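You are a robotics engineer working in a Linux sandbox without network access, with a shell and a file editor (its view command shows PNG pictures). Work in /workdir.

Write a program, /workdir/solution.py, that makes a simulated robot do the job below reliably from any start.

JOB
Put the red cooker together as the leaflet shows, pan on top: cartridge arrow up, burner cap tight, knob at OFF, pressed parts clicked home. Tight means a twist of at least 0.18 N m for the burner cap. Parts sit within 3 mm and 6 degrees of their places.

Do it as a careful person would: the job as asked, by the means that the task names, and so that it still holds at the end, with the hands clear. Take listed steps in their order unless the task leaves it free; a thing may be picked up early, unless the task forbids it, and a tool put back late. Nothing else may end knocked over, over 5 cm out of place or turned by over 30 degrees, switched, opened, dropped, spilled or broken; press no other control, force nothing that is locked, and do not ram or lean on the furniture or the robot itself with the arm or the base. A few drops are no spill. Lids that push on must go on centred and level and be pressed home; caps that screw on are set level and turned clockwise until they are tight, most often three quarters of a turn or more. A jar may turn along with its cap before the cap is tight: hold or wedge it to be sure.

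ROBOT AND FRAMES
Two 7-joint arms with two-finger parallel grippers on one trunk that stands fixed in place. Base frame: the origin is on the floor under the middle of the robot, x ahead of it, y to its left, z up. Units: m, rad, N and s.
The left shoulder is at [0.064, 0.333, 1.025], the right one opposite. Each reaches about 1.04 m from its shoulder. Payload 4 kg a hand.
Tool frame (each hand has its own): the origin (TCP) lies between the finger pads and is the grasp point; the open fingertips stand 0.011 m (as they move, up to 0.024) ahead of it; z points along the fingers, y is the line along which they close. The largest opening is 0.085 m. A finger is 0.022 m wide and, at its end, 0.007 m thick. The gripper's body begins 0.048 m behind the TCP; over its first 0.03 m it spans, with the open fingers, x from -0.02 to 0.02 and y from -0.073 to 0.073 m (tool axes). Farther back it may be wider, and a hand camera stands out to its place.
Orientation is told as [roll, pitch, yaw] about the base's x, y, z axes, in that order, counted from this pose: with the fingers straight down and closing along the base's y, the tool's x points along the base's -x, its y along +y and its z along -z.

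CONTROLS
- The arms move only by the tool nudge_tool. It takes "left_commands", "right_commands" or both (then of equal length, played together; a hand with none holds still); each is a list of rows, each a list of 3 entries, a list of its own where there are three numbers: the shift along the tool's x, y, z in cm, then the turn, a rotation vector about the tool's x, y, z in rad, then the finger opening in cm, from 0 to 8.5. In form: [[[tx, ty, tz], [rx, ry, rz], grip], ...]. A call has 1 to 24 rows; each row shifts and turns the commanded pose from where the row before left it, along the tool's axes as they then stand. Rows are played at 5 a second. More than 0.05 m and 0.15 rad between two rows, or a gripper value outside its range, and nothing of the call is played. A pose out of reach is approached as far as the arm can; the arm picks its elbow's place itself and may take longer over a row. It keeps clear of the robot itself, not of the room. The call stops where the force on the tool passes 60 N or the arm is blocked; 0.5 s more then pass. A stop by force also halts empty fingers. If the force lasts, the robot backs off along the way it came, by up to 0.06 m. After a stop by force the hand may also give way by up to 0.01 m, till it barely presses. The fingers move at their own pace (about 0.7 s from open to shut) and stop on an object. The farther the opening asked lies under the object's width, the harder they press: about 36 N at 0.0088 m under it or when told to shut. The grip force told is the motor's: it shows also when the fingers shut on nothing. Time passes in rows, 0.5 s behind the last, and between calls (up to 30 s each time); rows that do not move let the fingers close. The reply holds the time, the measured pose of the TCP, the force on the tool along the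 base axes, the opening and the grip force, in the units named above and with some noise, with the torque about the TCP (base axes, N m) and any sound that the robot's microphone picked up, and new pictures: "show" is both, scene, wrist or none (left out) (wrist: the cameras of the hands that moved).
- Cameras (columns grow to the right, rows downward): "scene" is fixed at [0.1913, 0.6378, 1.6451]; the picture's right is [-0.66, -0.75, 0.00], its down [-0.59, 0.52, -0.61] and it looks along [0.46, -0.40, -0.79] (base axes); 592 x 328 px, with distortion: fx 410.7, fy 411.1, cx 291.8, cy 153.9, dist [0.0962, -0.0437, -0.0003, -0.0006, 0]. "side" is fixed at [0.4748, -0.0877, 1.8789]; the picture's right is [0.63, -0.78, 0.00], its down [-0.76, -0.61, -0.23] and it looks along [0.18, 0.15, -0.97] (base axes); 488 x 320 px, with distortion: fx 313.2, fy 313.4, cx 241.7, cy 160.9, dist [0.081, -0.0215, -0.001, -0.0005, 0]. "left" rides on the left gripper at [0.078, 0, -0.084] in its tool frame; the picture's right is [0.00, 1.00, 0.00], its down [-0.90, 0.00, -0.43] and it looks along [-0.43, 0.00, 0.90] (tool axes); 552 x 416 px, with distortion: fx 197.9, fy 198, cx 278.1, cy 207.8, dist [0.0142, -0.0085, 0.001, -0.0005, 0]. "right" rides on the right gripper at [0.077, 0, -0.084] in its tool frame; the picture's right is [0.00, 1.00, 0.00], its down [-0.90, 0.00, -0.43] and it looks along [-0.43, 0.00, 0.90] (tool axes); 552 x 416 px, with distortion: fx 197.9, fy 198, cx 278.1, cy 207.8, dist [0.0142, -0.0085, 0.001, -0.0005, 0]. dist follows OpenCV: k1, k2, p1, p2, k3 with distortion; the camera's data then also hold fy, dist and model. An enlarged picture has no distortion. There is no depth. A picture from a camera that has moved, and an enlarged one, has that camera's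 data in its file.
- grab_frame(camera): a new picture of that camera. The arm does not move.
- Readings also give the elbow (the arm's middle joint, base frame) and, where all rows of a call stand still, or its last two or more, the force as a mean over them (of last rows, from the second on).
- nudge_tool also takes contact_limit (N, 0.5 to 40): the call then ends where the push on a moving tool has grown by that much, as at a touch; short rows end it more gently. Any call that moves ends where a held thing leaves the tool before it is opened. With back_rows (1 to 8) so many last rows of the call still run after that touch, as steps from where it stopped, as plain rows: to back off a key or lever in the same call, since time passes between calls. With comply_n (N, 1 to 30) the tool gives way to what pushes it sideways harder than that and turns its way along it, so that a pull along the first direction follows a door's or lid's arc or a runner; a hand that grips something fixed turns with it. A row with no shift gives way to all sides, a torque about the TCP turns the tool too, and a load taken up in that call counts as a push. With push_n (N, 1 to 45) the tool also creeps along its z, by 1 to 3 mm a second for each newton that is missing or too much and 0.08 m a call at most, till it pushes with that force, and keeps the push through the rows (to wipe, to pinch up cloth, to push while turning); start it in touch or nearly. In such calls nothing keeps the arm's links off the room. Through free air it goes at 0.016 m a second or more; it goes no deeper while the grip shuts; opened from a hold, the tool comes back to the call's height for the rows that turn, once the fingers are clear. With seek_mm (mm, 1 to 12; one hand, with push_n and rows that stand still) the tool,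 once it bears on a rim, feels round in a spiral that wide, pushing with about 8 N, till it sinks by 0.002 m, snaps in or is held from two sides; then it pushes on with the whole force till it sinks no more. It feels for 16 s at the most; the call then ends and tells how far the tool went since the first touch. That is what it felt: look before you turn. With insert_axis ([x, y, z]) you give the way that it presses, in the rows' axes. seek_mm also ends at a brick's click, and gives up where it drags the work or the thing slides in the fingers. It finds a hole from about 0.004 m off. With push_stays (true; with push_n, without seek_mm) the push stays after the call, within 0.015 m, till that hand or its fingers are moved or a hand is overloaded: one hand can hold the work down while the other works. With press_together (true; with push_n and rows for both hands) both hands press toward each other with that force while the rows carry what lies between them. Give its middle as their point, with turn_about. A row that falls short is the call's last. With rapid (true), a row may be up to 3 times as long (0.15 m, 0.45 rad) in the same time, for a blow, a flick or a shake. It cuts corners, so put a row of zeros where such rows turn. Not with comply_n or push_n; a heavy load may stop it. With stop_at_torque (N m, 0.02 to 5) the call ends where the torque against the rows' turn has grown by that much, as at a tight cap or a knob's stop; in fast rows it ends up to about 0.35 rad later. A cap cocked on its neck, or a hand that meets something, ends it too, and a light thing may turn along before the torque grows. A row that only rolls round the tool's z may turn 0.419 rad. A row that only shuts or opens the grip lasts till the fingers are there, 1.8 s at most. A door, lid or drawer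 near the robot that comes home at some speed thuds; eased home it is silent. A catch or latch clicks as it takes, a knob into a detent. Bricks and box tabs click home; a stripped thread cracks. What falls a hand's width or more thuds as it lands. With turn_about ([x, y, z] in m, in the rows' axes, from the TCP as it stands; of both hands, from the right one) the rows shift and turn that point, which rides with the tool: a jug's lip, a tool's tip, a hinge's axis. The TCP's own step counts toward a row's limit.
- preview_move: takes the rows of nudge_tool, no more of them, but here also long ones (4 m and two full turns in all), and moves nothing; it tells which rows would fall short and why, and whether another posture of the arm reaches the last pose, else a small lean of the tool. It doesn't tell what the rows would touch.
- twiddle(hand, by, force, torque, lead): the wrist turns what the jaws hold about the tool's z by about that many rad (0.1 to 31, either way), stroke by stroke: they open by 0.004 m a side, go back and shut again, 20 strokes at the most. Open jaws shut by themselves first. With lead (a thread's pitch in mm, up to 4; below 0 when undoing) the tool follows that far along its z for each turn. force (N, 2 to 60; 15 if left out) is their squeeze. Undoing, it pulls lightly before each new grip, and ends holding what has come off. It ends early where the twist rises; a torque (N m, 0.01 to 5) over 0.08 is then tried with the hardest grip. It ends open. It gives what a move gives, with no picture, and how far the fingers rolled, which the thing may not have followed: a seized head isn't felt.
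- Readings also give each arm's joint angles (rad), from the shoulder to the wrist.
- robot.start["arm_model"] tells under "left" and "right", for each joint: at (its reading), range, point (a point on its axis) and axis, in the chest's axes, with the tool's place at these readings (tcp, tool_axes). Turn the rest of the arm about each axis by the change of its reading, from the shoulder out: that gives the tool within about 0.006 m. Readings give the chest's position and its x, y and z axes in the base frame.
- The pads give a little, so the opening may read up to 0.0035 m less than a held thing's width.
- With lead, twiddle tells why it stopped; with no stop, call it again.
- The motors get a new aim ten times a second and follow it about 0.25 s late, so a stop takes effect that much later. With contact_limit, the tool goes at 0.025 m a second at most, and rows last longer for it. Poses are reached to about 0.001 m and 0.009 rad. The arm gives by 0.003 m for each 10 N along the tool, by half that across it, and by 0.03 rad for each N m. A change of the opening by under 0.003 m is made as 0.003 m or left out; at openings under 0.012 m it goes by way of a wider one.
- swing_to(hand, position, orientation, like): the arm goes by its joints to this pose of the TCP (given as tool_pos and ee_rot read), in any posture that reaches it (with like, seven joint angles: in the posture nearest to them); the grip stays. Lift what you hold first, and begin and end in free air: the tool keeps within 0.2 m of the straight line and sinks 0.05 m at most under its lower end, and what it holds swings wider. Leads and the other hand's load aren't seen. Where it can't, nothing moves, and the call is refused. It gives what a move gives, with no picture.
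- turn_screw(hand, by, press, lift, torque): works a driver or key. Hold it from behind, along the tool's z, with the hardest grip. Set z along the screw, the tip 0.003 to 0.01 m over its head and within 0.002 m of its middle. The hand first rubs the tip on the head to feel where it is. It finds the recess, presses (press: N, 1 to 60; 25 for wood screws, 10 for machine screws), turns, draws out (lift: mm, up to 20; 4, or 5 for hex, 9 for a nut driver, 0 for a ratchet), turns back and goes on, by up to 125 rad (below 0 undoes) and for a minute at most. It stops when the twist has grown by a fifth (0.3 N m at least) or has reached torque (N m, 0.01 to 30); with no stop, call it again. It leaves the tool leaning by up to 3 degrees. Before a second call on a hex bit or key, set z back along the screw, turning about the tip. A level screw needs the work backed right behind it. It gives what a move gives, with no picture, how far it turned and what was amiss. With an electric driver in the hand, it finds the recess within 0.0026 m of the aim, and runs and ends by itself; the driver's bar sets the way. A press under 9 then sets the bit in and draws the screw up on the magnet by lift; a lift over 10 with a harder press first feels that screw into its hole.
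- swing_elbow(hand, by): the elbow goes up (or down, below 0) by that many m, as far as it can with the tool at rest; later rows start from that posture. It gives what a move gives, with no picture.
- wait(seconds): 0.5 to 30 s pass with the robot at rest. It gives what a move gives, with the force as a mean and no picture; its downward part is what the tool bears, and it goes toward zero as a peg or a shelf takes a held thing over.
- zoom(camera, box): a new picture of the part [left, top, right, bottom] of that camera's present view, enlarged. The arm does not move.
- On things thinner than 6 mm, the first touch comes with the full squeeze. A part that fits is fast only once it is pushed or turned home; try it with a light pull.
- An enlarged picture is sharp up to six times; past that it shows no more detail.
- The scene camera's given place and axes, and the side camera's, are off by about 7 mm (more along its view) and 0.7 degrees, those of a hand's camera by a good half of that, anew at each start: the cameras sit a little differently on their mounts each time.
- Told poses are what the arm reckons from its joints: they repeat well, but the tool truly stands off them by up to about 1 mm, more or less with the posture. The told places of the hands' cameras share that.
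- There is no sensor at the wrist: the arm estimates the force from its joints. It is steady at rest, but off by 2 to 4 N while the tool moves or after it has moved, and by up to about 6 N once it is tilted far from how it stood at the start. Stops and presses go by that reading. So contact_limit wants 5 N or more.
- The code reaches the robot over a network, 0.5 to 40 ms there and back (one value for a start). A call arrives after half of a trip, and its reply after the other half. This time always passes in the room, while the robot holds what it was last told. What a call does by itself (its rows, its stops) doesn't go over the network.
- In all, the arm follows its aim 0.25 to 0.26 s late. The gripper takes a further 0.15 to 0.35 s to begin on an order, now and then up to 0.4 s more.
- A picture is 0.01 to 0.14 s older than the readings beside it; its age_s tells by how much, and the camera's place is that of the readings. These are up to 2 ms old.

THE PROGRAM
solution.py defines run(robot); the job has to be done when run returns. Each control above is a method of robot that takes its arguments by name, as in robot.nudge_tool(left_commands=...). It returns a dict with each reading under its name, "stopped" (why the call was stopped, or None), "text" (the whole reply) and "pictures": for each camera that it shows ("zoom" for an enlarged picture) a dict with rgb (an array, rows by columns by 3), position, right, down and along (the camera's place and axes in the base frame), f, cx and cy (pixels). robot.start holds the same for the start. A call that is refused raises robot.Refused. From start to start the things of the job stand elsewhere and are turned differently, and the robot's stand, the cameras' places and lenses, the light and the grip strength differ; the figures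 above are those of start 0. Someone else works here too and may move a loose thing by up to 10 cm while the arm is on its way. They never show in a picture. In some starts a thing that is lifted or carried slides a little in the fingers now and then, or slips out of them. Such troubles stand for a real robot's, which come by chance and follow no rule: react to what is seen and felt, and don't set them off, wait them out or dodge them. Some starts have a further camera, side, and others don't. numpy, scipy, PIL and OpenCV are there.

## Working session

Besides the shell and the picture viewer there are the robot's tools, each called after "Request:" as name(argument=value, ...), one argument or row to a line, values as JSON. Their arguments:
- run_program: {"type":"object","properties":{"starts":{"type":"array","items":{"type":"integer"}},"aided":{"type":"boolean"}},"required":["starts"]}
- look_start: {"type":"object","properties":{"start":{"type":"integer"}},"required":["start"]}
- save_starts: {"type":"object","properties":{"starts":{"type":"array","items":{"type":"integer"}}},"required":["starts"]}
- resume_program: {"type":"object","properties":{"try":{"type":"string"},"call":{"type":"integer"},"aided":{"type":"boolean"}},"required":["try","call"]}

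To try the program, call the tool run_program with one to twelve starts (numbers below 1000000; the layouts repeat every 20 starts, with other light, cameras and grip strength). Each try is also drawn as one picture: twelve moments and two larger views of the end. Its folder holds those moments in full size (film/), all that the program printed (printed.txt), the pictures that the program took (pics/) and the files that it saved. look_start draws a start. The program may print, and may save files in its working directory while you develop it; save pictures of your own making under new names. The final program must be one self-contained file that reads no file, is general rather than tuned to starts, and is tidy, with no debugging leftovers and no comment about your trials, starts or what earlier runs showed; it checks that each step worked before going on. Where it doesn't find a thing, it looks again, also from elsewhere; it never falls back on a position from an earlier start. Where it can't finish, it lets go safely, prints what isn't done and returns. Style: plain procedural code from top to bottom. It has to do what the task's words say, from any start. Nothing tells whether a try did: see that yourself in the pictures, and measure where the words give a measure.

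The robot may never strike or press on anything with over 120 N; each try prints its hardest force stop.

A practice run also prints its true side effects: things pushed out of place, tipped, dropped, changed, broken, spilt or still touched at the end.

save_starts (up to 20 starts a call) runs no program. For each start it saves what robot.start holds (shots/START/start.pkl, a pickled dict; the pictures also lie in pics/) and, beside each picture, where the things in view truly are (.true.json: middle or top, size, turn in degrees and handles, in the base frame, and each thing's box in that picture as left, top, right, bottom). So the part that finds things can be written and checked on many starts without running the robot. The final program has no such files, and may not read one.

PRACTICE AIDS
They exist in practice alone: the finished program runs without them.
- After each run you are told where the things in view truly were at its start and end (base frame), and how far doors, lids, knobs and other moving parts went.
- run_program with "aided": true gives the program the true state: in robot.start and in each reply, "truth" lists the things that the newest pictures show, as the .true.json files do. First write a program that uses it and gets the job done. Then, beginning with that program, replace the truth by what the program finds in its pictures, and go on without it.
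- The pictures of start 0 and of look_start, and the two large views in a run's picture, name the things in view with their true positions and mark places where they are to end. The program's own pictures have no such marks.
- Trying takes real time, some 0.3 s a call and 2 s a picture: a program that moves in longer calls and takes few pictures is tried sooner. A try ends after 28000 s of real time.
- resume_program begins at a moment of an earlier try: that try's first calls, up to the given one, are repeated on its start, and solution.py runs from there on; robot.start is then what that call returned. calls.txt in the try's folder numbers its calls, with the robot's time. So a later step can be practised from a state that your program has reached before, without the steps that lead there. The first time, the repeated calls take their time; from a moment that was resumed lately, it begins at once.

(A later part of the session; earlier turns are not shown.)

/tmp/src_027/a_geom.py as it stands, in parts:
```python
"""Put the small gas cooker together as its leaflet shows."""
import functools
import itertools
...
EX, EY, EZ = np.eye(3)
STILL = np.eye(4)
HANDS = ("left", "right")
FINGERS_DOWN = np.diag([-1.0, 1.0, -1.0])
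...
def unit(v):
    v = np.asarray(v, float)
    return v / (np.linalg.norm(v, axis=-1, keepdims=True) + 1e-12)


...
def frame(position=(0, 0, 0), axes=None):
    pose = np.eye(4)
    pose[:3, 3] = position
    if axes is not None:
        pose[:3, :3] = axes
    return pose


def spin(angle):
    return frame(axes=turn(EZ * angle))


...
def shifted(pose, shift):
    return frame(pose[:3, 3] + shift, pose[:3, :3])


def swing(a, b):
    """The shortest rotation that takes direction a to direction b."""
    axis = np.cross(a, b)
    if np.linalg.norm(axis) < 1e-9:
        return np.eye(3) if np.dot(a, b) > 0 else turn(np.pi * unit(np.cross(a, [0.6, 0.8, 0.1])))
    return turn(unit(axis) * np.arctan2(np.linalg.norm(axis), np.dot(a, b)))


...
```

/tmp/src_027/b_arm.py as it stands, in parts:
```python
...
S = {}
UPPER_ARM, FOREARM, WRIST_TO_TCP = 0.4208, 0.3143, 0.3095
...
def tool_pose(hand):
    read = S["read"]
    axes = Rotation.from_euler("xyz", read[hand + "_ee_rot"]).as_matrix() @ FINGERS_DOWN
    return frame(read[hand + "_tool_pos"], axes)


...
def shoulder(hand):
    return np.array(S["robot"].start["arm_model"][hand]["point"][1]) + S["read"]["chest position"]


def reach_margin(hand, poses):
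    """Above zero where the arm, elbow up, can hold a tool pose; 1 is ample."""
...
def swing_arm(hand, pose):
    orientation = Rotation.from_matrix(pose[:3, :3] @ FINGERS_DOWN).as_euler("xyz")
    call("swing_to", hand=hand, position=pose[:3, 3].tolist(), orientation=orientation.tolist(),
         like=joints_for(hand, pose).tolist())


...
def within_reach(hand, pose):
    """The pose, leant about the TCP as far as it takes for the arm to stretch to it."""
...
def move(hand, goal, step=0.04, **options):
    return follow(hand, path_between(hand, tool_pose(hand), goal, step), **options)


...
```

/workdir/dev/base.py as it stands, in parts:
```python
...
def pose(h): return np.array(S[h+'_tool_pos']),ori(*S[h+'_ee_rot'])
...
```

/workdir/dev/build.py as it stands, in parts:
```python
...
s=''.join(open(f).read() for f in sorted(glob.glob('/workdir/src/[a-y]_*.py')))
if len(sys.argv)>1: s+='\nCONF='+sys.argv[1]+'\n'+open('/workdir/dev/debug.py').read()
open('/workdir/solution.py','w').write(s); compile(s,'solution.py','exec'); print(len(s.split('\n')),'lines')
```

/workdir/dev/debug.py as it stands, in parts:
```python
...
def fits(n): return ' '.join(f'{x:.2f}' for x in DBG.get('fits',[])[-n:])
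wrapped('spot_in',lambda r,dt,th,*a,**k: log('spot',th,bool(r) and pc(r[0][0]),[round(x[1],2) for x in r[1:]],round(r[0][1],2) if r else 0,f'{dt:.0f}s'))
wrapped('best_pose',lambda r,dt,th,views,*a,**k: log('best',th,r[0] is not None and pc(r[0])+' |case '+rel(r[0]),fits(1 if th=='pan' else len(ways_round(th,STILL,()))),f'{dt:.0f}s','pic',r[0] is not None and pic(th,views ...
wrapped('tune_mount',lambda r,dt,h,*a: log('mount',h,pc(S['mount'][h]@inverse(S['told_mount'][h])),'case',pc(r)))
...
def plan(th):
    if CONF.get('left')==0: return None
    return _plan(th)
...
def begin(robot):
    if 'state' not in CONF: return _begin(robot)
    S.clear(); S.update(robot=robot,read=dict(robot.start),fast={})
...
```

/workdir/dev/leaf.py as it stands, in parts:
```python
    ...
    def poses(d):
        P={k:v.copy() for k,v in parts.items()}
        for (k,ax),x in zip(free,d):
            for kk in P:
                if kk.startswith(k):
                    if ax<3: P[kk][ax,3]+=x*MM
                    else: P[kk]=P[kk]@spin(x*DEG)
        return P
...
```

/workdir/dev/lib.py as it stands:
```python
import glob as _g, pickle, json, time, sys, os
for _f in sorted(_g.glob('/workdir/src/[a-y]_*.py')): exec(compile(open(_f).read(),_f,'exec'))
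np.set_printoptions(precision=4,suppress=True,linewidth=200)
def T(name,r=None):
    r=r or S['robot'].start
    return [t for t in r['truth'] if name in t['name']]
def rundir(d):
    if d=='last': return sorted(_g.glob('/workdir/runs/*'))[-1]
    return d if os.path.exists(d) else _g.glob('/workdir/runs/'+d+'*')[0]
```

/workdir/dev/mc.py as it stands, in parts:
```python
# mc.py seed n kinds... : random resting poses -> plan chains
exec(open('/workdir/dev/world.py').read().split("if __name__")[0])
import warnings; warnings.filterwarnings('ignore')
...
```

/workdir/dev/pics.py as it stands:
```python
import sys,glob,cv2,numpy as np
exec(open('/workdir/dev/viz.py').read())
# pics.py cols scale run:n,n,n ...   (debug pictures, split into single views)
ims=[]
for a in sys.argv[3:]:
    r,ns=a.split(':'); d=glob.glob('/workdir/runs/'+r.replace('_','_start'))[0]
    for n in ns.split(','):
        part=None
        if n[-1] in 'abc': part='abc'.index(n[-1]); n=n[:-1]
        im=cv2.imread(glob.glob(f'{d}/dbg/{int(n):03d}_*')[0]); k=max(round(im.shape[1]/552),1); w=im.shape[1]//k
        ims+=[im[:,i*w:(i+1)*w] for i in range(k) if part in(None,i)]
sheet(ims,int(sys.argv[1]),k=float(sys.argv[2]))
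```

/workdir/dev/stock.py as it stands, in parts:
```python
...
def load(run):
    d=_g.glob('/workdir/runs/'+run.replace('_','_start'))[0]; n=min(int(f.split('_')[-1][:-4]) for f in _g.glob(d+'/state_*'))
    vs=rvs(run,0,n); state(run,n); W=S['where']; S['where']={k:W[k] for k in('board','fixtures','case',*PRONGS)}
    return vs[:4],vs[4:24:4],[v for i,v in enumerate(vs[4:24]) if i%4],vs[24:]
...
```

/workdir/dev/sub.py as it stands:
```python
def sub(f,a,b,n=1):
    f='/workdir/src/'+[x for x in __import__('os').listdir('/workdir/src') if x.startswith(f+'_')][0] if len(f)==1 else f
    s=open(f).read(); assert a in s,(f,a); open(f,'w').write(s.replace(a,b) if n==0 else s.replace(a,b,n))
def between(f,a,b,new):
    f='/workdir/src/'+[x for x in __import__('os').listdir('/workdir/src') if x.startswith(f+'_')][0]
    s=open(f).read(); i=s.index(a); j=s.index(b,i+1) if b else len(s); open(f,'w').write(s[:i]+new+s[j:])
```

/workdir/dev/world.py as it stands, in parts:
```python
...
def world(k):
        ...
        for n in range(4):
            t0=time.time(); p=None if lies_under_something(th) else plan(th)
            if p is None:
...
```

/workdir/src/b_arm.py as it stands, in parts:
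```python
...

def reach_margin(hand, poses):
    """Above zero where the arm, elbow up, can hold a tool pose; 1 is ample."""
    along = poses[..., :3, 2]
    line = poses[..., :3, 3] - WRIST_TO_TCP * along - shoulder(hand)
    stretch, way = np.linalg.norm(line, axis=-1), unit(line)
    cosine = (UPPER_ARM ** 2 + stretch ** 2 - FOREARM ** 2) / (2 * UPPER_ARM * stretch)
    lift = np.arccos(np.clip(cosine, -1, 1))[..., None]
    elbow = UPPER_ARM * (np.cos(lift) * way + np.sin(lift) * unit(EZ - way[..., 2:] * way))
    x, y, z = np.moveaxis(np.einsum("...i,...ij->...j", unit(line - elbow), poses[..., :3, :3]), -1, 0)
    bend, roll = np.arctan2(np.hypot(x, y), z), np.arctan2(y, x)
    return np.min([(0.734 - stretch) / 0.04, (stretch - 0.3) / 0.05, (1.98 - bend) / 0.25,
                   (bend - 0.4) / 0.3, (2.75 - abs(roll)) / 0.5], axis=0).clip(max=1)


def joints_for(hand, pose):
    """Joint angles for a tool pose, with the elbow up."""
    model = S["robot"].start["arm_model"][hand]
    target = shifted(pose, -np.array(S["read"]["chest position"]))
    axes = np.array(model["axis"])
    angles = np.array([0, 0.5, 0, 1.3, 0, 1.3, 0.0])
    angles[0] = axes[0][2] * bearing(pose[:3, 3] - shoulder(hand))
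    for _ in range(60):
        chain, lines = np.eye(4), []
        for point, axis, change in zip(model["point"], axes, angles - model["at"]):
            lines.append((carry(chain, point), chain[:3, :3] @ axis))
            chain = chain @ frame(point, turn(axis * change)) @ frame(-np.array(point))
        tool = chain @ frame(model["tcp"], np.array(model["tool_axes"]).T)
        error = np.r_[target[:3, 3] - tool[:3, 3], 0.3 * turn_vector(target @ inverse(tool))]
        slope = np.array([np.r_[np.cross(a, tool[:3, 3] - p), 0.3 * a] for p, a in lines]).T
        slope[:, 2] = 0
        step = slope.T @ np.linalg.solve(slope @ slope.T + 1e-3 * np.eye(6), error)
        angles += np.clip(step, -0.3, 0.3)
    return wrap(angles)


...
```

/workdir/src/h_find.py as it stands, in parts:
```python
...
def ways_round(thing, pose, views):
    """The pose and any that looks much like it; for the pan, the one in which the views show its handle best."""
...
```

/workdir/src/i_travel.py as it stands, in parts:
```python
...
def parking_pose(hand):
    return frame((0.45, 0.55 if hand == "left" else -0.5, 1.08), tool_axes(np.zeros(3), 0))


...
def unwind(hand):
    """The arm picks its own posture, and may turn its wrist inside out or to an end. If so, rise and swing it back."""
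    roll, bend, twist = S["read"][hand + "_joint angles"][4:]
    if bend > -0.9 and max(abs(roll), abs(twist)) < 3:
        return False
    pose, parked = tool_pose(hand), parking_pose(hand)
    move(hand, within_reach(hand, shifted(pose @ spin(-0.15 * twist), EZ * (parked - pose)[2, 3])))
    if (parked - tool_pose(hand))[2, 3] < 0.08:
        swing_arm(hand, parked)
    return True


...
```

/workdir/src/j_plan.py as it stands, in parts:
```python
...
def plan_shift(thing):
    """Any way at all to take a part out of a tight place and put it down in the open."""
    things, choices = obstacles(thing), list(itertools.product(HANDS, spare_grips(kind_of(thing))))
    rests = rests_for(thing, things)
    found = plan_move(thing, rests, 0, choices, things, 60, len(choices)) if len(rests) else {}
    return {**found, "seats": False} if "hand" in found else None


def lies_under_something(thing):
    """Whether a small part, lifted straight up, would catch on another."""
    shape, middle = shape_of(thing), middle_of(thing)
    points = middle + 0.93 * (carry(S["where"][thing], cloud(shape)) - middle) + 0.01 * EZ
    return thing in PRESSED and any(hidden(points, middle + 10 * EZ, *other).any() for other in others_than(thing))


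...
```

```bash
cd /workdir; W=170 dev/lg 029_267 74 100 | tail -12; dev/jt 029_267 left 72 100; grep -h "TEST DROP\|UNWOUND\|SHIFT\|RAKE\|=====.*False" runs/029_start*/log.txt | cut -c1-130
```

```text
 82 took pin True w 11.5 t=166
 83 {cl14} F [ 0.5 -4.3 -1.8] w 11.5 | 
 84 hold pin True w 11.5 shift [-0.3 0. 0. ] turn [0. 0.8 0.2] 0.41 0.45 pic 5
 88 {cl5} F [-0.2 0. -1.5] w 11.5 | 
 89 {cl5} F [ 0. -1.6 0.2] w 11.5 | 
 90 {cl5} F [-0.5 0.1 0.1] w 11.5 | 
 91 {cl5} F [ 0.6 -0.6 -1.5] w 11.5 | 
 92 {cl5} F [ 0.6 -1.4 1. ] w 11.5 | row 24 : TOUCH
 97 UNWOUND left [-0.543, 0.328, -0.035, 1.351, 0.01, 1.463, 0.504] 449.7 550.0 1079.9 180.0 0.0 0.2
 98 END real 344 cpu 59 mem 293
72  [-0.054 1.066 -0.066 0.768 0.045 1.559 0.005] [0.6545 0.3454 0.8472] [0.016 -0.251 -3.142] el [0.4268 0.3551 1.2281]
74  [-0.869 0.92 -0.84 1.988 -1.096 -0.059 -0.56] [0.6165 0.3488 0.8255] [0.391 -0.621 -1.173] el [0.2682 0.588 1.2839]
75  [-1.189 1.459 -1.316 2.128 -0.791 -0.496 -0.922] [0.6072 0.3508 0.8203] [-0.002 -0.957 -0.525] el [0.206 0.7209 1.0781]
78  [-1.19 1.567 -1.299 2.115 -0.724 -0.534 -0.883] [0.6075 0.3499 0.7873] [-0.002 -0.956 -0.524] el [0.207 0.7239 1.0331]
79  [-1.19 1.574 -1.299 2.121 -0.709 -0.545 -0.885] [0.6073 0.3495 0.7863] [0.014 -0.958 -0.536] el [0.2071 0.7239 1.0291]
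80  [-1.197 1.567 -1.29 2.108 -0.726 -0.508 -0.873] [0.6075 0.3509 0.7869] [-0.006 -0.963 -0.529] el [0.2041 0.7251 1.033]
81  [-1.19 1.599 -1.283 2.108 -0.695 -0.536 -0.88] [0.6075 0.3494 0.7746] [-0.004 -0.955 -0.523] el [0.2071 0.7241 1.0189]
82  [-1.19 1.597 -1.283 2.108 -0.695 -0.536 -0.88] [0.6075 0.3497 0.775] [-0.002 -0.955 -0.523] el [0.2069 0.724 1.02]
83  [-1.189 1.51 -1.311 2.124 -0.761 -0.518 -0.902] [0.607 0.3494 0.8053] [-0.002 -0.955 -0.523] el [0.2069 0.723 1.0557]
85  [-0.072 1.147 -1.227 1.054 -2.103 -1.504 1.21] [0.6357 0.1212 0.8789] [0.002 0.002 -2.101] el [0.439 0.367 1.2031]
86  [0.257 1.114 -0.962 1.258 -1.703 -1.513 0.99] [0.6403 0.0847 0.8542] [0.007 0.6 -2.346] el [0.425 0.243 1.215]
87  [0.33 0.876 -1.026 0.874 -1.827 -1.805 1.257] [0.6405 0.0845 1.0798] [0.107 0.59 -2.171] el [0.3651 0.2351 1.2981]
88  [0.29 0.908 -1.021 1.007 -1.831 -1.726 1.148] [0.6402 0.0853 1.0311] [0.105 0.59 -2.171] el [0.377 0.2441 1.288]
89  [0.264 0.956 -1.025 1.108 -1.801 -1.663 1.052] [0.6409 0.0862 0.9824] [0.107 0.59 -2.171] el [0.391 0.2501 1.272]
90  [0.251 1.005 -0.998 1.189 -1.778 -1.593 0.967] [0.6406 0.0871 0.9329] [0.105 0.59 -2.171] el [0.403 0.2499 1.255]
91  [0.244 1.068 -0.981 1.246 -1.733 -1.539 0.89] [0.6409 0.0892 0.8844] [0.105 0.59 -2.171] el [0.4167 0.2501 1.232]
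92  [0.248 1.122 -0.942 1.283 -1.7 -1.482 0.826] [0.641 0.0899 0.84] [0.107 0.59 -2.171] el [0.4271 0.2449 1.212]
94  [0.241 1.052 -0.965 1.265 -1.749 -1.524 0.883] [0.6382 0.0922 0.8849] [0.107 0.59 -2.171] el [0.4139 0.2521 1.238]
95  [-1.206 0.906 -1.784 1.333 -2.197 -1.883 2.833] [0.448 0.5491 1.081] [-0.002 0.0 -3.134] el [0.165 0.6411 1.2891]
96  [-1.218 0.845 -1.689 1.332 -2.265 -1.82 2.47] [0.4481 0.5491 1.0805] [-0.005 0.0 -2.716] el [0.1551 0.6259 1.3089]
97 swing_to [-0.543 0.328 -0.035 1.351 0.01 1.463 0.504] [0.4497 0.55 1.0799] [0.0 0.0 -3.138] el [0.1729 0.404 1.423]
98  [-0.543 0.326 -0.037 1.351 0.01 1.463 0.513] [0.4497 0.5499 1.0801] [0.0 0.002 3.136] el [0.1729 0.404 1.423]
  66   TEST DROP pin 633.1 202.2 836.5 -0.3 -38.8 -136.5
 428   TEST DROP hood 637.8 5.8 878.6 0.0 -0.2 -1.4
 629 ===== hood False call 629 t=1368 real 1796
 648   TEST DROP lever 602.7 452.4 799.9 -0.3 -0.1 -119.7
 214   TEST DROP plate 669.2 219.0 867.1 -0.2 -0.1 165.1
 323   TEST DROP prong 1 744.0 45.2 878.2 -0.0 0.5 -44.8
 449   TEST DROP cartridge 685.7 -122.7 868.5 -12.8 -86.3 49.0
 125   TEST DROP drum 581.8 395.2 875.2 0.2 0.2 -163.5
 274   TEST DROP prong 1 679.7 285.3 878.3 0.0 -0.6 -89.7
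 503 SHIFT lever ('left', 'rest 645.9 382.2 760.8 30.0 -90.0 0.0', 'cost 1.8', 'w 30/46/46', 'pick', '505.1 306.2 768.7 173.3 0.5 
 595   TEST DROP knob 563.7 311.0 892.0 0.0 -0.6 -132.9
  94 SHIFT pin ('left', 'rest 729.2 363.9 757.6 180.0 -90.0 0.0', 'cost 5.4', 'w 40/56/56', 'pick', '842.6 267.8 775.8 179.9 -13.0
 187   TEST DROP cap 603.1 367.0 874.6 0.1 -0.3 -139.0
 361   TEST DROP prong 3 778.7 225.8 856.9 -1.2 15.3 153.8
 379 SHIFT prong 3 None 0s
 379 RAKE prong 3 None 1s
 379 ===== prong 3 False call 379 t=715 real 944
 464   TEST DROP hood 593.5 -295.1 835.4 -0.0 0.1 -90.1
 504 SHIFT lever ('right', 'rest 720.3 -135.4 760.6 60.0 -90.0 0.0', 'cost 1.0', 'w 24/40/40', 'pick', '505.6 82.7 766.4 -177.1 28
 781 ===== pan False call 781 t=1420 real 1738
  97   UNWOUND left [-0.543, 0.328, -0.035, 1.351, 0.01, 1.463, 0.504] 449.7 550.0 1079.9 180.0 0.0 0.2
  52 SHIFT pin ('left', 'rest 613.7 454.4 758.4 0.0 -90.0 0.0', 'cost 10.8', 'w 36/47/52', 'pick', '691.3 338.4 777.5 -180.0 -0.0 
 248   TEST DROP pin 642.1 52.6 860.8 15.5 -59.1 170.6
 269 SHIFT pin ('right', 'rest 642.8 -247.8 758.4 60.0 -90.0 0.0', 'cost 8.7', 'w 40/51/56', 'pick', '707.9 59.9 790.5 -179.8 13.0
 280 ===== pin False call 280 t=618 real 771
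 447   TEST DROP prong 2 670.1 235.0 878.1 -3.2 -1.0 -111.4
 457 SHIFT prong 2 None 2s
 457 RAKE prong 2 None 2s
 457 ===== prong 2 False call 457 t=982 real 1269
 524 SHIFT prong 4 None 1s
 524 RAKE prong 4 None 7s
 524 ===== prong 4 False call 524 t=1120 real 1476
 842   TEST DROP pan 736.9 -262.0 781.1 -1.0 -0.9 -107.8
1051 ===== pan False call 1051 t=2021 real 2433
  99   TEST DROP drum 658.8 220.2 873.2 4.3 -3.1 86.6
 195 SHIFT drum None 2s
 195 RAKE drum None 2s
 195 ===== drum False call 195 t=387 real 504
 429   TEST DROP cartridge 696.2 -84.0 882.3 -18.9 -88.0 32.0
 726   TEST DROP pan 643.6 -108.6 892.9 13.7 10.7 35.0
 132   TEST DROP cap 689.0 153.5 876.5 -0.2 0.3 44.0
 329   TEST DROP prong 4 673.7 223.4 854.5 -2.7 -3.8 158.8
 603   TEST DROP knob 600.7 273.8 891.3 0.9 -0.1 51.5
```

```bash
cd /workdir; cat > /tmp/t2.py <<'E'
exec(open('/workdir/dev/lib.py').read())
import re,types
def br(hand,poses):
    along = poses[..., :3, 2]
    line = poses[..., :3, 3] - WRIST_TO_TCP * along - shoulder(hand)
    stretch, way = np.linalg.norm(line, axis=-1), unit(line)
    cosine = (UPPER_ARM ** 2 + stretch ** 2 - FOREARM ** 2) / (2 * UPPER_ARM * stretch)
    lift = np.arccos(np.clip(cosine, -1, 1))[..., None]
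    elbow = UPPER_ARM * (np.cos(lift) * way + np.sin(lift) * unit(EZ - way[..., 2:] * way))
    x, y, z = np.moveaxis(np.einsum("...i,...ij->...j", unit(line - elbow), poses[..., :3, :3]), -1, 0)
    f=unit(line-elbow); side=unit(np.cross(EZ,f)); dn=np.cross(side,f)*1
    return np.arctan2(np.hypot(x, y), z), np.arctan2(y, x), np.arctan2(along@side,along@dn*-1 if dn[2]>0 else along@dn), elbow+shoulder(hand)
begin(types.SimpleNamespace(start=pickle.load(open('/workdir/shots/7/start.pkl','rb'))))
rows=[]
for d in sorted(_g.glob('/workdir/runs/02[5-79]*')):
    t=open(d+'/replies.txt').read(); flipped={'left':0,'right':0}
    for blk in t.split('##### ')[1:]:
        for h in HANDS:
            if h+'_commands' not in blk[:80] or flipped[h]: continue
            g=lambda k: np.array(eval(re.search(h+'_'+k+r': (\[.*?\])',blk)[1]))
            P=frame(g('tool_pos'),Rotation.from_euler('xyz',g('ee_rot')).as_matrix()@FINGERS_DOWN); j=g('joint angles')
            b,r,side,el=br(h,P); rows.append((b,abs(side),j[5],np.linalg.norm(el-g('elbow')),int(d[-3:]),int(blk.split()[0])))
            if j[5]<-0.9: flipped[h]=1
R=np.array(rows); print('rows: side angle; cols: nominal bend; cell: n, min j6')
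bs=[0,.3,.4,.5,.6,.7,.8,1.0,1.3,2.1]
print('     ',*['%9s'%f'{a}-{b}' for a,b in zip(bs,bs[1:])])
for s0 in np.arange(0,3.1,0.4):
    out=[]
    for a,b in zip(bs,bs[1:]):
        m=(R[:,1]>=s0)&(R[:,1]<s0+.4)&(R[:,0]>=a)&(R[:,0]<b); out.append('%9s'%(f'{m.sum()}:{R[m,2].min():.2f}' if m.any() else '-'))
    print('%.1f  '%s0,*out)
E
python3 /tmp/t2.py
```

```text
rows: side angle; cols: nominal bend; cell: n, min j6
          0-0.3   0.3-0.4   0.4-0.5   0.5-0.6   0.6-0.7   0.7-0.8   0.8-1.0   1.0-1.3   1.3-2.1
0.0           -         -    2:0.78   79:0.52  207:0.56  553:0.69 1940:-1.18 6179:-1.56 3269:1.28
0.4           -         -         -   17:0.53   34:0.56   18:0.62   94:0.69  303:0.85  388:1.22
0.8           -         -    3:0.46    3:0.40   25:0.39   54:0.44  127:0.65  167:0.73   47:0.97
1.2           -         -   17:0.04    1:0.48   35:0.19   41:0.35   28:0.50   48:0.54         -
1.6      1:0.39         -         -   1:-0.06  14:-0.35   16:0.65   18:0.74    8:0.45         -
2.0           -    3:0.53         -  13:-0.36  28:-0.46  28:-0.50  18:-0.55         -         -
2.4           -         -    5:0.62    3:1.07         -         -         -         -         -
2.8           -         -         -         -    5:1.11         -         -         -         -
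```

```bash
cd /workdir; python3 - <<'E'
exec(open('dev/sub.py').read())
between('b','def reach_margin(','def joints_for','''def reach_margin(hand, poses):
    """Above zero where the arm, elbow up, can hold a tool pose and come to it without its wrist going straight; 1 is ample."""
    along = poses[..., :3, 2]
    line = poses[..., :3, 3] - WRIST_TO_TCP * along - shoulder(hand)
    stretch, way = np.linalg.norm(line, axis=-1), unit(line)
    cosine = (UPPER_ARM ** 2 + stretch ** 2 - FOREARM ** 2) / (2 * UPPER_ARM * stretch)
    lift, left = np.arccos(np.clip(cosine, -1, 1))[..., None], unit(np.cross(EZ, way))
    forearm = unit(line - UPPER_ARM * (np.cos(lift) * way + np.sin(lift) * np.cross(way, left)))
    x, y, z = np.moveaxis(np.einsum("...i,...ij->...j", forearm, poses[..., :3, :3]), -1, 0)
    bend, twist = np.arctan2(np.hypot(x, y), z), np.arctan2(y, x)
    roll = np.arctan2((along * left).sum(-1), (along * np.cross(left, forearm)).sum(-1))
    return np.min([(0.734 - stretch) / 0.04, (stretch - 0.3) / 0.05, (1.98 - bend) / 0.25, (2.75 - abs(twist)) / 0.5,
                   (bend - 0.4 - 0.6 * np.maximum(abs(roll) - 0.9, 0)) / 0.3], axis=0).clip(max=1)


''')
sub('i','''    pose, parked = tool_pose(hand), parking_pose(hand)
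    move(hand, within_reach(hand, shifted(pose @ spin(-0.15 * twist), EZ * (parked - pose)[2, 3])))
    if (parked - tool_pose(hand))[2, 3] < 0.08:
        swing_arm(hand, parked)
    return True
''','''    pose, parked = tool_pose(hand) @ spin(-0.2 * twist), parking_pose(hand)
    move(hand, within_reach(hand, shifted(pose, EZ * (parked - pose)[2, 3])))
    if (parked - tool_pose(hand))[2, 3] < 0.08:
        move(hand, frame(parked[:3, 3], swing(pose[:3, 2], -EZ) @ pose[:3, :3]))
        with contextlib.suppress(S["robot"].Refused):
            swing_arm(hand, parked)
    return True
''')
sub('a','import functools','import contextlib\nimport functools')
sub('/workdir/dev/world.py',"p=None if lies_under_something(th) else plan(th)","p=None if lies_under_something(th) else plan(th) or plan_shift(th)")
E
head -20 src/a_geom.py; export OMP_NUM_THREADS=1; (python3 dev/world.py 0 1 2 3 4 5 6 7 8 9 & python3 dev/world.py 10 11 12 13 14 15 16 17 18 19; wait) 2>&1 | sort -n | sed 's/([0-9]*s)//g; s/ drum:l0//; s/ cap:l0//; s/cartridge/ca/' | cut -c1-190
```

```text
"""Put the small gas cooker together as its leaflet shows."""
import contextlib
import functools
import itertools

import cv2
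import numpy as np
from scipy.spatial import ConvexHull, cKDTree
from scipy.spatial.transform import Rotation

MM = 0.001
DEG = np.pi / 180
EX, EY, EZ = np.eye(3)
STILL = np.eye(4)
HANDS = ("left", "right")
FINGERS_DOWN = np.diag([-1.0, 1.0, -1.0])


# ---------------------------------------------------------------- poses

0 pin:r90c8>r35 plate:l0 p1:l10 p2:l0 p3:l10 p4:l13 ca:r75c5 hood:r12 lever:r70c12>l0 knob:l12 pan:r30
1 pin:l55c5 plate:l0 p1:l10 p2:l0 p3:l10 p4:l13 ca:r75c5 hood:r12c6>r12 lever:l45c8>l0 knob:r45c10>l12 pan:r3c10>r15
2 pin:l55c5 cap:l45c7>l0 plate:l0 p1:l10 p2:l0 p3:l10 p4:l13 ca:r75c5 hood:r12c6>r12 lever:r0 knob:l12 pan:r30
3 pin:l70c8>r15 plate:l0 p1:l10 p2:l0 p3:l10 p4:l13 ca:r75c5 hood:r12c7>r12 lever:l90c16>l45c8>l0 knob:l12 pan:r15
4 pin:lE90c19>l55 plate:l0 p1:l10 p2:l0 p3:l10 p4:l13 ca:r75c5 hood:r12c6>r12 lever:l70c8>l0 knob:r12c3 pan:r15
5 pin:l90c15>l35 plate:l0 p1:l10 p2:l0 p3:l10 p4:l13 ca:r75c5 hood:r12c7>r12 lever:l55c8>l0 knob:l12 pan:r15
6 pin:lE85c11>lE90c10>l35 plate:l0 p1:l10 p2:l0 p3:l10 p4:l13 ca:r75c5 hood:r12c6>r12 lever:l70c11>r0 knob:r12 pan:r30
7 pin:l90c14>l35 plate:l0 p1:l10 p2:l0 p3:l10 p4:l13 ca:r75c5 hood:r0 lever:l90c23>l45c8>l0 knob:r60c8>l12 pan:r15
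8 pin:l90c9>l35 plate:l0 p1:l10 p2:l0 p3:l0 p4:l13 ca:r75c5 hood:r12c7>r12 lever:l70c9>r0 knob:l12 pan:r30
9 pin:l90c7>l90c8>l45 plate:l0 p1:l10 p2:l0 p3:l0 p4:l8 ca:l90c4 hood:r12c7>r12 lever:r55c11>l0 knob:l12 pan:r3c7>l3
10 pin:l90c9>l35 plate:l0 p1:l10 p2:l0 p3:l0 p4:l13 ca:r75c5 hood:r12c7>r12 lever:l70c9>l0 knob:l12 pan:r30
11 pin:l35 plate:l0 p1:l10 p2:l0 p3:l10 p4:l13 ca:r75c5 hood:r12c7>r12 lever:lE90c15>l45c8>l0 knob:l12 pan:r15
12 pin:rE90c10>l35 plate:l0 p1:l10 p2:l0 p3:l10 p4:l13 ca:r75c5 hood:r12c7>r12 lever:lE90c19>l45c8>l0 knob:l60c8>l12 pan:r15
13 pin:r35 cap:l45c7>l0 plate:l0 p1:l10 p2:l0 p3:l10 p4:l13 ca:r75c5 hood:r0 lever:lE90c15>r45c8>l0 knob:l12 pan:r3c7>r15
14 pin:rE90c10>r55c4 plate:l0 p1:l10 p2:l0 p3:l10 p4:l13 ca:r75c5 hood:r12c6>r12 lever:rE90c15>r45c8>r0 knob:r12c6 pan:r30c6
15 pin:l110c14>l45 plate:l0 p1:l10 p2:l0 p3:l10 p4:l13 ca:r75c5 hood:r12c6>r12 lever:rE90>l45c8>r0 knob:l12 pan:r30
16 pin:l45c3 plate:l0 p1:l10 p2:l0 p3:l0 p4:l13 ca:l90c4 hood:r12 lever:l55c11>l0 knob:l12 pan:r30
17 pin:l90c11>l45 plate:l0 p1:l10 p2:l0 p3:l10 p4:l13 ca:r75c6 hood:r0 lever:l55c9>l0 knob:r12 pan:r15
18 pin:r70c9>l0 cap:l45c7>l0 plate:l0 p1:l10 p2:l0 p3:l10 p4:l13 ca:r90c4 hood:r0 lever:lE90c15>l45c8>l0 knob:l12 pan:r15
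19 pin:r110c12>r35 plate:l0 p1:l10 p2:l0 p3:l0 p4:l13 ca:r75c5 hood:r12c7>r12 lever:lE90c17>l45c8>l0 knob:l24c4 pan:r30
```

```bash
cd /workdir; for a in "256 428 629" "266 361 379" "269 248 280" "269 447 524" "271 99 195"; do set -- $a; echo "== $1"; W=150 dev/lg 029_$1 $2 $3 | grep -v "{cl\| case True" | sed 's/|case .* \([0-9.]* [0-9]*s pic\)/\1/' | head -17; done
```

```text
== 256
 428 TEST DROP hood 637.8 5.8 878.6 0.0 -0.2 -1.4
 431 TRAVEL FAILED right 634.4 5.8 954.2 -179.8 -11.3 -1.4
 432 hold hood False w 2.5 shift [0. 0. 0.] turn [0. 0. 0.] 0.00 0.00 pic False
 433 LOST hood
 442 best hood 713.4 70.9 787.0 -0.5 -9.7 -1.3 0.29 1s pic 63
 442 best hood 680.7 66.7 789.8 28.5 -13.9 176.7 0.28 4s pic 64
 446 spot hood 801.1 172.7 753.1 -11.0 0.1 -93.1 [0.17, 0.16, 0.16] 0.19 1s
 446 spot hood 651.3 77.6 825.9 -0.2 0.3 82.1 [0.26, 0.25, 0.23] 0.31 1s
 451 best hood 674.0 78.2 827.2 -3.5 -4.0 0.2 0.28 1s pic 66
 451 best hood 672.2 77.7 793.6 -45.5 -0.6 178.8 0.38 3s pic 67
 451 spot hood 669.5 54.1 806.8 45.6 -20.9 -173.4 [0.35, 0.34, 0.33] 0.52 26s
 457 best hood 659.1 101.8 805.9 0.6 3.0 179.0 0.30 1s pic 68
 457 best hood 656.2 96.5 795.2 60.4 -0.5 -1.7 0.28 5s pic 69
 462 best hood 733.0 109.6 769.4 3.6 0.5 88.0 0.27 1s pic 70
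 462 best hood 732.5 109.2 769.8 3.9 0.6 88.0 0.27 4s pic 71
 468 best hood 717.9 70.8 839.6 4.3 -0.9 -1.5 0.26 1s pic 72
 468 best hood 704.9 85.3 788.1 -43.8 -2.8 178.4 0.34 8s pic 73
== 266
 361 TEST DROP prong 3 778.7 225.8 856.9 -1.2 15.3 153.8
 364 TRAVEL FAILED left 744.8 186.3 876.8 179.6 9.6 -135.9
 365 hold prong 3 False w 0.0 shift [0. 0. 0.] turn [0. 0. 0.] 0.10 0.25 pic 49
 366 LOST prong 3
 371 best prong 3 762.3 228.5 816.6 96.1 6.5 0.7 0.30 1s pic 50
 371 best prong 3 724.3 184.4 789.0 -93.7 -65.9 -34.7 0.18 10s pic 51
 375 spot prong 3 905.5 223.3 744.4 16.4 -0.6 -89.2 [0.47, 0.43, 0.43] 0.48 2s
 379 best prong 3 906.4 200.0 740.6 -6.1 -17.9 93.0 0.47 1s pic 52
 379 best prong 3 904.3 217.7 764.9 12.3 -56.3 -99.0 0.50 8s pic 53
 379 PLAN prong 3 None 6s
 379 SHIFT prong 3 None 0s
 379 RAKE prong 3 None 1s
 379 ===== prong 3 False call 379 t=715 real 944
== 269
 248 TEST DROP pin 642.1 52.6 860.8 15.5 -59.1 170.6
 251 TRAVEL FAILED left 610.6 -265.1 812.1 -177.2 -65.8 -2.8
 251 hold pin False w 0.0 shift [0. 0. 0.] turn [0. 0. 0.] 0.00 0.00 pic False
 252 LOST pin
 257 best pin 638.4 48.8 776.6 86.6 -83.8 7.3 0.38 0s pic 17
 257 best pin 638.6 48.8 777.4 94.7 -76.2 -1.3 0.34 1s pic 18
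 261 spot pin 765.7 33.8 807.8 -173.1 -83.7 33.7 [0.16, 0.14, 0.14] 0.32 0s
 265 best pin 729.7 72.3 764.1 -41.3 -87.1 -139.6 0.22 0s pic 19
 265 best pin 729.7 72.2 764.3 -63.4 -85.6 -117.3 0.21 1s pic 20
 265 spot pin 697.6 73.7 762.2 0.5 -80.5 163.0 [0.61, 0.35, 0.34] 0.68 1s
 269 best pin 727.1 62.7 772.5 102.0 -89.0 -112.3 0.41 1s pic 21
 269 PLAN pin None 25s
 269 SHIFT pin ('right', 'rest 642.8 -247.8 758.4 60.0 -90.0 0.0', 'cost 8.7', 'w 40/51/56', 'pick', '707.9 59.9 790.5 -179.8 13.0 -88.2') 29s
 280 took pin False w 51.6 t=618
 280 ===== pin False call 280 t=618 real 771
== 269
 447 TEST DROP prong 2 670.1 235.0 878.1 -3.2 -1.0 -111.4
 450 TRAVEL FAILED left 621.3 124.9 876.8 179.8 0.1 45.5
 451 hold prong 2 False w 0.0 shift [0. 0. 0.] turn [0. 0. 0.] 0.17 0.32 pic 48
 452 LOST prong 2
 457 best prong 2 666.6 222.8 798.9 61.6 26.1 -98.6 0.27 2s pic 49
 457 best prong 2 669.6 225.8 805.2 60.6 27.8 -99.5 0.35 17s pic 50
 457 PLAN prong 2 None 15s
 457 SHIFT prong 2 None 2s
 457 RAKE prong 2 None 2s
 457 ===== prong 2 False call 457 t=982 real 1269
 462 best prong 3 760.0 336.8 751.6 0.1 0.1 -89.3 0.46 1s pic 51
 462 PLAN prong 3 ('left', 'seat', 'cost 0.2', 'tilt 0', 'w 4/20/20', 'lean 0') 0s
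 470 took prong 3 True w 3.9 t=1031
 472 hold prong 3 True w 3.9 shift [ 0.1 -0.2 -0.4] turn [ 0.6 -0.2 0.2] 0.44 0.46 pic 52
 475 hold prong 3 True w 3.9 shift [ 0.2 0.2 -0.2] turn [-0.4 0.1 -0. ] 0.71 0.71 pic 53
 481 NOTE touch prong 3 -0.3
 481 NOTE fastened prong 3 None -0.3
== 271
 99 TEST DROP drum 658.8 220.2 873.2 4.3 -3.1 86.6
 102 TRAVEL FAILED left 684.4 132.0 879.2 179.9 -10.3 -134.3
 102 hold drum False w 40.0 shift [0. 0. 0.] turn [0. 0. 0.] 0.00 0.00 pic False
 103 LOST drum
 108 best drum 693.0 212.2 843.6 -99.4 -80.3 100.0 0.16 1s pic 9
 108 best drum 629.5 214.3 813.9 54.4 11.4 -7.1 0.25 1s pic 10
 112 spot drum 573.9 259.4 761.7 12.7 -12.2 -2.0 [0.28, 0.27, 0.27] 0.3 1s
 112 spot drum 757.9 95.2 806.7 5.5 28.4 -0.2 [0.54, 0.25, 0.24] 0.68 1s
 116 best drum 765.0 105.2 816.1 -26.6 -85.8 27.1 0.25 1s pic 11
 116 best drum 764.9 105.2 816.1 -28.4 -85.7 29.0 0.25 2s pic 12
 120 best drum 655.5 132.1 819.6 -35.3 -84.6 -179.3 0.27 0s pic 13
 120 best drum 655.6 132.0 819.1 -51.7 -82.9 -162.6 0.25 1s pic 14
 120 spot drum 554.1 248.2 779.1 -92.4 9.6 -9.8 [0.3, 0.29, 0.28] 0.36 8s
 124 best drum 571.3 253.9 762.8 -25.1 6.9 14.2 0.23 1s pic 15
 124 best drum 572.5 266.9 787.0 150.3 -11.9 -29.7 0.24 1s pic 16
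 151 spot drum 562.2 271.9 771.0 4.9 -87.3 75.4 [0.4, 0.36, 0.35] 0.6 3s
 155 best drum 574.0 272.4 776.8 89.7 -86.4 -10.3 0.36 0s pic 17
```

```bash
cd /workdir; python3 - <<'E'
exec(open('dev/sub.py').read())
sub('/workdir/dev/debug.py',"fits(1 if th=='pan' else len(ways_round(th,STILL,())))","'%.2f'%r[1]")
E
python3 dev/pics.py 4 0.62 029_256:67 029_266:50,53 029_269:21,50 029_271:15,17 029_256:90; W=150 dev/lg 029_271 155 195 | grep -v "{cl\| case True" | sed 's/|case .* \([0-9.]* [0-9]*s pic\)/\1/' | tail -9;  W=150 dev/lg 029_256 470 629 | grep "best\|spot" | sed 's/|case .* \([0-9.]* [0-9]*s pic\)/\1/' | awk '$(NF-3)>0.4 || /spot/' | cut -c1-100
```

```text
 185 best drum 651.9 -23.0 789.8 85.2 -70.5 -84.6 0.40 2s pic 32
 185 spot drum 557.3 246.3 771.6 -92.6 7.8 -10.0 [0.53, 0.43, 0.28] 0.63 20s
 190 best drum 574.4 272.5 776.9 89.5 -79.6 -10.1 0.36 0s pic 33
 190 best drum 569.5 247.2 777.2 -90.3 5.7 -10.9 0.36 1s pic 34
 195 best drum 650.8 -15.2 782.1 -177.6 -87.9 178.3 0.56 0s pic 35
 195 PLAN drum None 4s
 195 SHIFT drum None 2s
 195 RAKE drum None 2s
 195 ===== drum False call 195 t=387 real 504
 499 spot hood 584.9 -56.9 756.4 -3.6 -8.4 -17.2 [0.25, 0.24, 0.14] 0.26 3s
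 499 spot hood 657.1 229.6 803.2 0.0 -6.1 87.8 [0.34, 0.31, 0.3] 0.34 2s
 518 spot hood 713.8 62.9 796.9 -67.6 1.9 0.1 [0.29, 0.27, 0.25] 0.55 73s
 549 spot hood 593.4 249.0 811.2 2.8 -4.7 -1.8 [0.24, 0.24, 0.24] 0.27 2s
 549 spot hood 656.8 126.6 808.9 0.8 -10.2 0.2 [0.3, 0.28, 0.27] 0.34 1s
 553 spot hood 683.4 50.9 804.7 -35.1 -29.9 -6.4 [0.4, 0.39, 0.3] 0.4 66s
 596 spot hood 591.9 -33.6 750.8 8.4 -4.4 -21.7 [0.29, 0.28, 0.24] 0.45 2s
 601 spot hood 629.3 98.5 764.4 -9.1 9.0 -93.3 [0.33, 0.33, 0.31] 0.35 2s
 624 spot hood 698.1 69.9 814.3 3.0 55.4 92.1 [0.29, 0.29, 0.28] 0.34 87s
```

View /workdir/v/a.jpg

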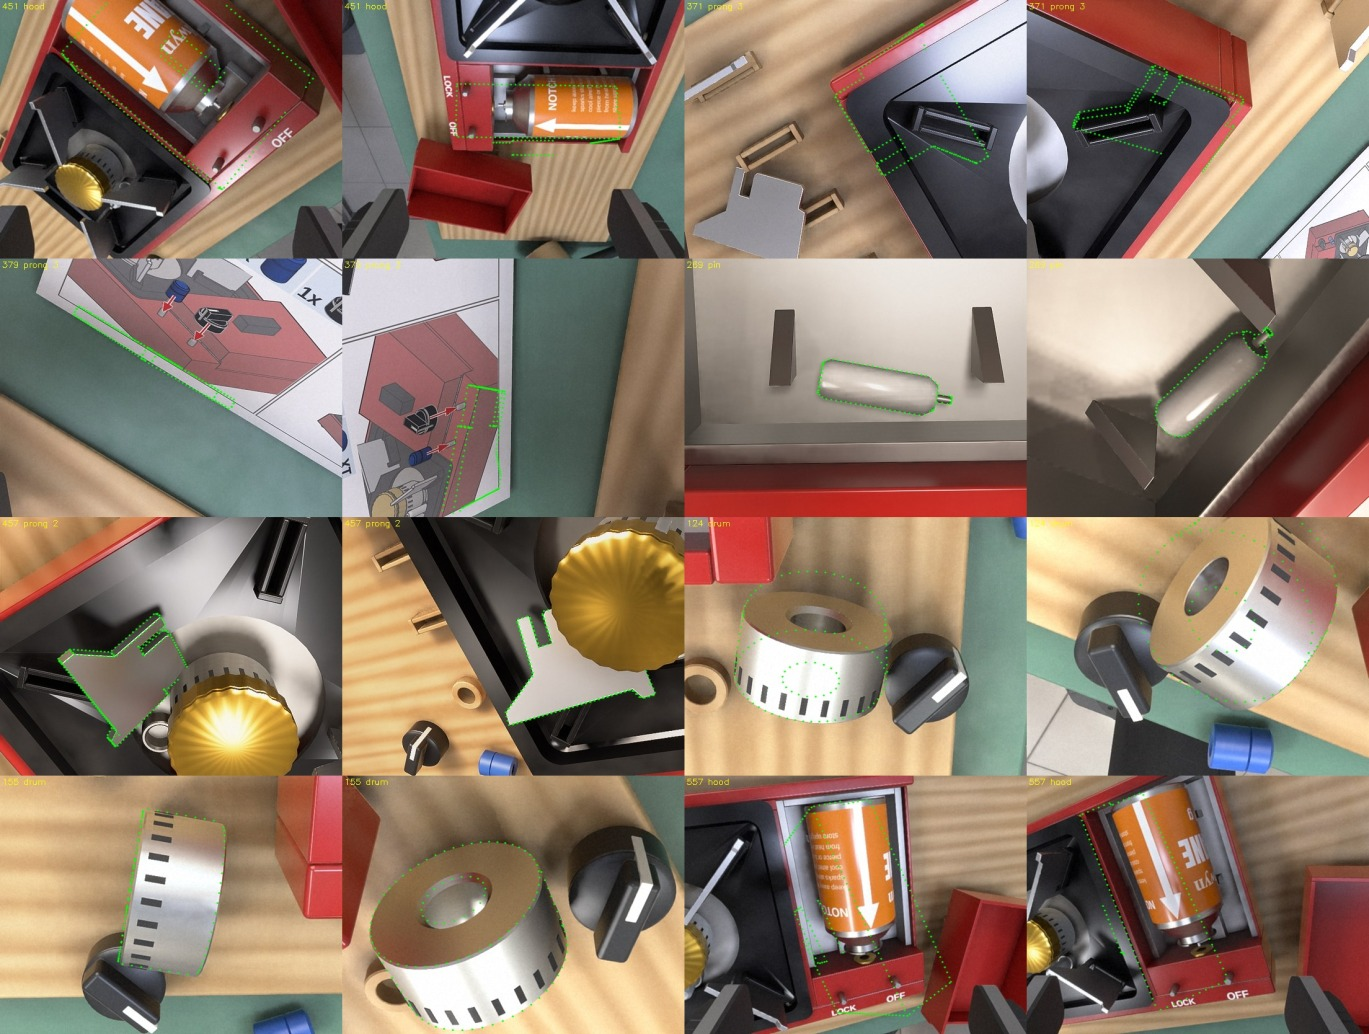

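```bash
cd /workdir; W=160 dev/lg 029_269 50 282 | grep -v "{cl[0-9]*} F.*| $\| case True" | sed 's/|case .* \([0-9.]* [0-9]*s pic\)/\1/' | head -60
```

```text
 52 best pin 701.7 353.5 758.3 90.6 -86.6 -37.2 0.45 1s pic 1
 52 PLAN pin None 12s
 52 SHIFT pin ('left', 'rest 613.7 454.4 758.4 0.0 -90.0 0.0', 'cost 10.8', 'w 36/47/52', 'pick', '691.3 338.4 777.5 -180.0 -0.0 -0.6') 14s
 60 took pin True w 26.4 t=142
 61 {cl14} F [-0.9 -0.6 -0.9] w 23.7 | row 4 : TOUCH
 62 hold pin True w 23.7 shift [0. 0. 0.] turn [0. 0. 0.] 0.11 0.35 pic 2
 63 {cl5} F [-1.1 0.2 0. ] w 19.5 | row 3 : TOUCH
 70 best pin 711.4 352.4 758.8 111.1 -87.7 -84.2 0.48 1s pic 3
 70 PLAN pin ('left', 'rest 738.3 468.8 758.4 -60.0 -90.0 0.0', 'cost 13.3', 'tilt 90', 'w 12/44/28', 'lean 1') 6s
 80 took pin False w 43.5 t=176
 86 best pin 711.5 353.0 759.4 -164.5 -88.2 -172.0 0.44 1s pic 4
 86 PLAN pin ('left', 'rest 738.3 468.8 758.4 -60.0 -90.0 0.0', 'cost 12.6', 'tilt 90', 'w 12/33/28', 'lean 2') 6s
 96 took pin False w 32.4 t=206
 102 best pin 711.7 352.9 759.5 -124.4 -86.1 147.1 0.44 1s pic 5
 102 PLAN pin ('left', 'rest 738.3 468.8 758.4 -60.0 -90.0 0.0', 'cost 12.2', 'tilt 90', 'w 12/38/28', 'lean 2') 5s
 110 took pin False w 38.1 t=238
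 116 best pin 711.8 352.9 759.8 -136.6 -86.0 158.7 0.44 0s pic 6
 116 PLAN pin ('left', 'rest 738.3 468.8 758.4 -60.0 -90.0 0.0', 'cost 12.0', 'tilt 90', 'w 12/38/28', 'lean 3') 5s
 126 took pin False w 38.1 t=270
 132 best pin 712.3 353.1 760.1 -144.1 -85.8 164.0 0.44 0s pic 7
 132 PLAN pin ('left', 'rest 738.3 468.8 758.4 -60.0 -90.0 0.0', 'cost 11.5', 'tilt 90', 'w 12/38/28', 'lean 3') 4s
 140 took pin False w 37.2 t=302
 146 best pin 712.1 353.6 760.7 -151.9 -85.7 172.1 0.40 0s pic 8
 146 PLAN pin ('left', 'rest 738.3 468.8 758.4 -60.0 -90.0 0.0', 'cost 11.5', 'tilt 90', 'w 12/38/28', 'lean 4') 5s
 155 took pin False w 38.1 t=333
 161 best pin 712.0 353.5 761.5 -156.4 -85.5 177.0 0.41 0s pic 9
 161 PLAN pin ('left', 'rest 738.3 468.8 758.4 -60.0 -90.0 0.0', 'cost 11.6', 'tilt 90', 'w 12/38/28', 'lean 4') 4s
 171 took pin False w 37.5 t=365
 177 best pin 712.2 353.9 761.7 -173.1 -85.1 -166.0 0.40 1s pic 10
 177 PLAN pin ('left', 'rest 738.3 468.8 758.4 -60.0 -90.0 0.0', 'cost 11.9', 'tilt 90', 'w 12/38/28', 'lean 5') 4s
 187 took pin False w 37.5 t=398
 193 best pin 711.9 354.0 762.6 -176.1 -84.3 -162.3 0.43 1s pic 11
 193 PLAN pin ('left', 'rest 738.3 468.8 758.4 -60.0 -90.0 0.0', 'cost 12.0', 'tilt 90', 'w 12/38/28', 'lean 6') 5s
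 201 took pin False w 38.1 t=430
 207 best pin 711.8 353.3 763.3 -173.6 -83.0 -164.2 0.45 0s pic 12
 207 PLAN pin ('left', 'rest 738.3 468.8 758.4 -60.0 -90.0 0.0', 'cost 12.3', 'tilt 90', 'w 12/38/28', 'lean 7') 5s
 217 took pin False w 37.2 t=463
 223 best pin 711.7 352.9 764.3 179.5 -80.5 -158.0 0.42 0s pic 13
 223 PLAN pin ('left', 'rest 738.3 468.8 758.4 -60.0 -90.0 0.0', 'cost 13.4', 'tilt 90', 'w 12/33/28', 'lean 10') 4s
 233 took pin False w 32.4 t=496
 239 best pin 713.1 350.7 763.0 -150.6 -83.2 167.5 0.34 0s pic 14
 239 best pin 680.0 340.3 758.5 -58.5 61.6 -40.3 0.40 1s pic 15
 239 PLAN pin ('left', 'rest 632.8 -265.2 752.4 0.0 0.0 180.0', 'cost 13.6', 'tilt 70', 'w 12/23/28', 'lean 15') 4s
 245 took pin True w 12.3 t=524
 247 hold pin True w 12.0 shift [-0.2 0.1 0.9] turn [-0.1 4.1 -1.2] 0.51 0.51 pic 16
 248 TEST DROP pin 642.1 52.6 860.8 15.5 -59.1 170.6
 251 TRAVEL FAILED left 610.6 -265.1 812.1 -177.2 -65.8 -2.8
 251 hold pin False w 0.0 shift [0. 0. 0.] turn [0. 0. 0.] 0.00 0.00 pic False
 252 LOST pin
 257 best pin 638.4 48.8 776.6 86.6 -83.8 7.3 0.38 0s pic 17
 257 best pin 638.6 48.8 777.4 94.7 -76.2 -1.3 0.34 1s pic 18
 261 spot pin 765.7 33.8 807.8 -173.1 -83.7 33.7 [0.16, 0.14, 0.14] 0.32 0s
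 265 best pin 729.7 72.3 764.1 -41.3 -87.1 -139.6 0.22 0s pic 19
 265 best pin 729.7 72.2 764.3 -63.4 -85.6 -117.3 0.21 1s pic 20
 265 spot pin 697.6 73.7 762.2 0.5 -80.5 163.0 [0.61, 0.35, 0.34] 0.68 1s
 269 best pin 727.1 62.7 772.5 102.0 -89.0 -112.3 0.41 1s pic 21
 269 PLAN pin None 25s
 269 SHIFT pin ('right', 'rest 642.8 -247.8 758.4 60.0 -90.0 0.0', 'cost 8.7', 'w 40/51/56', 'pick', '707.9 59.9 790.5 -179.8 13.0 -88.2') 29s
 277 {cl8} F [2.2 0.3 0.7] w 42.3 | row 3 : TOUCH
 280 took pin False w 51.6 t=618
```

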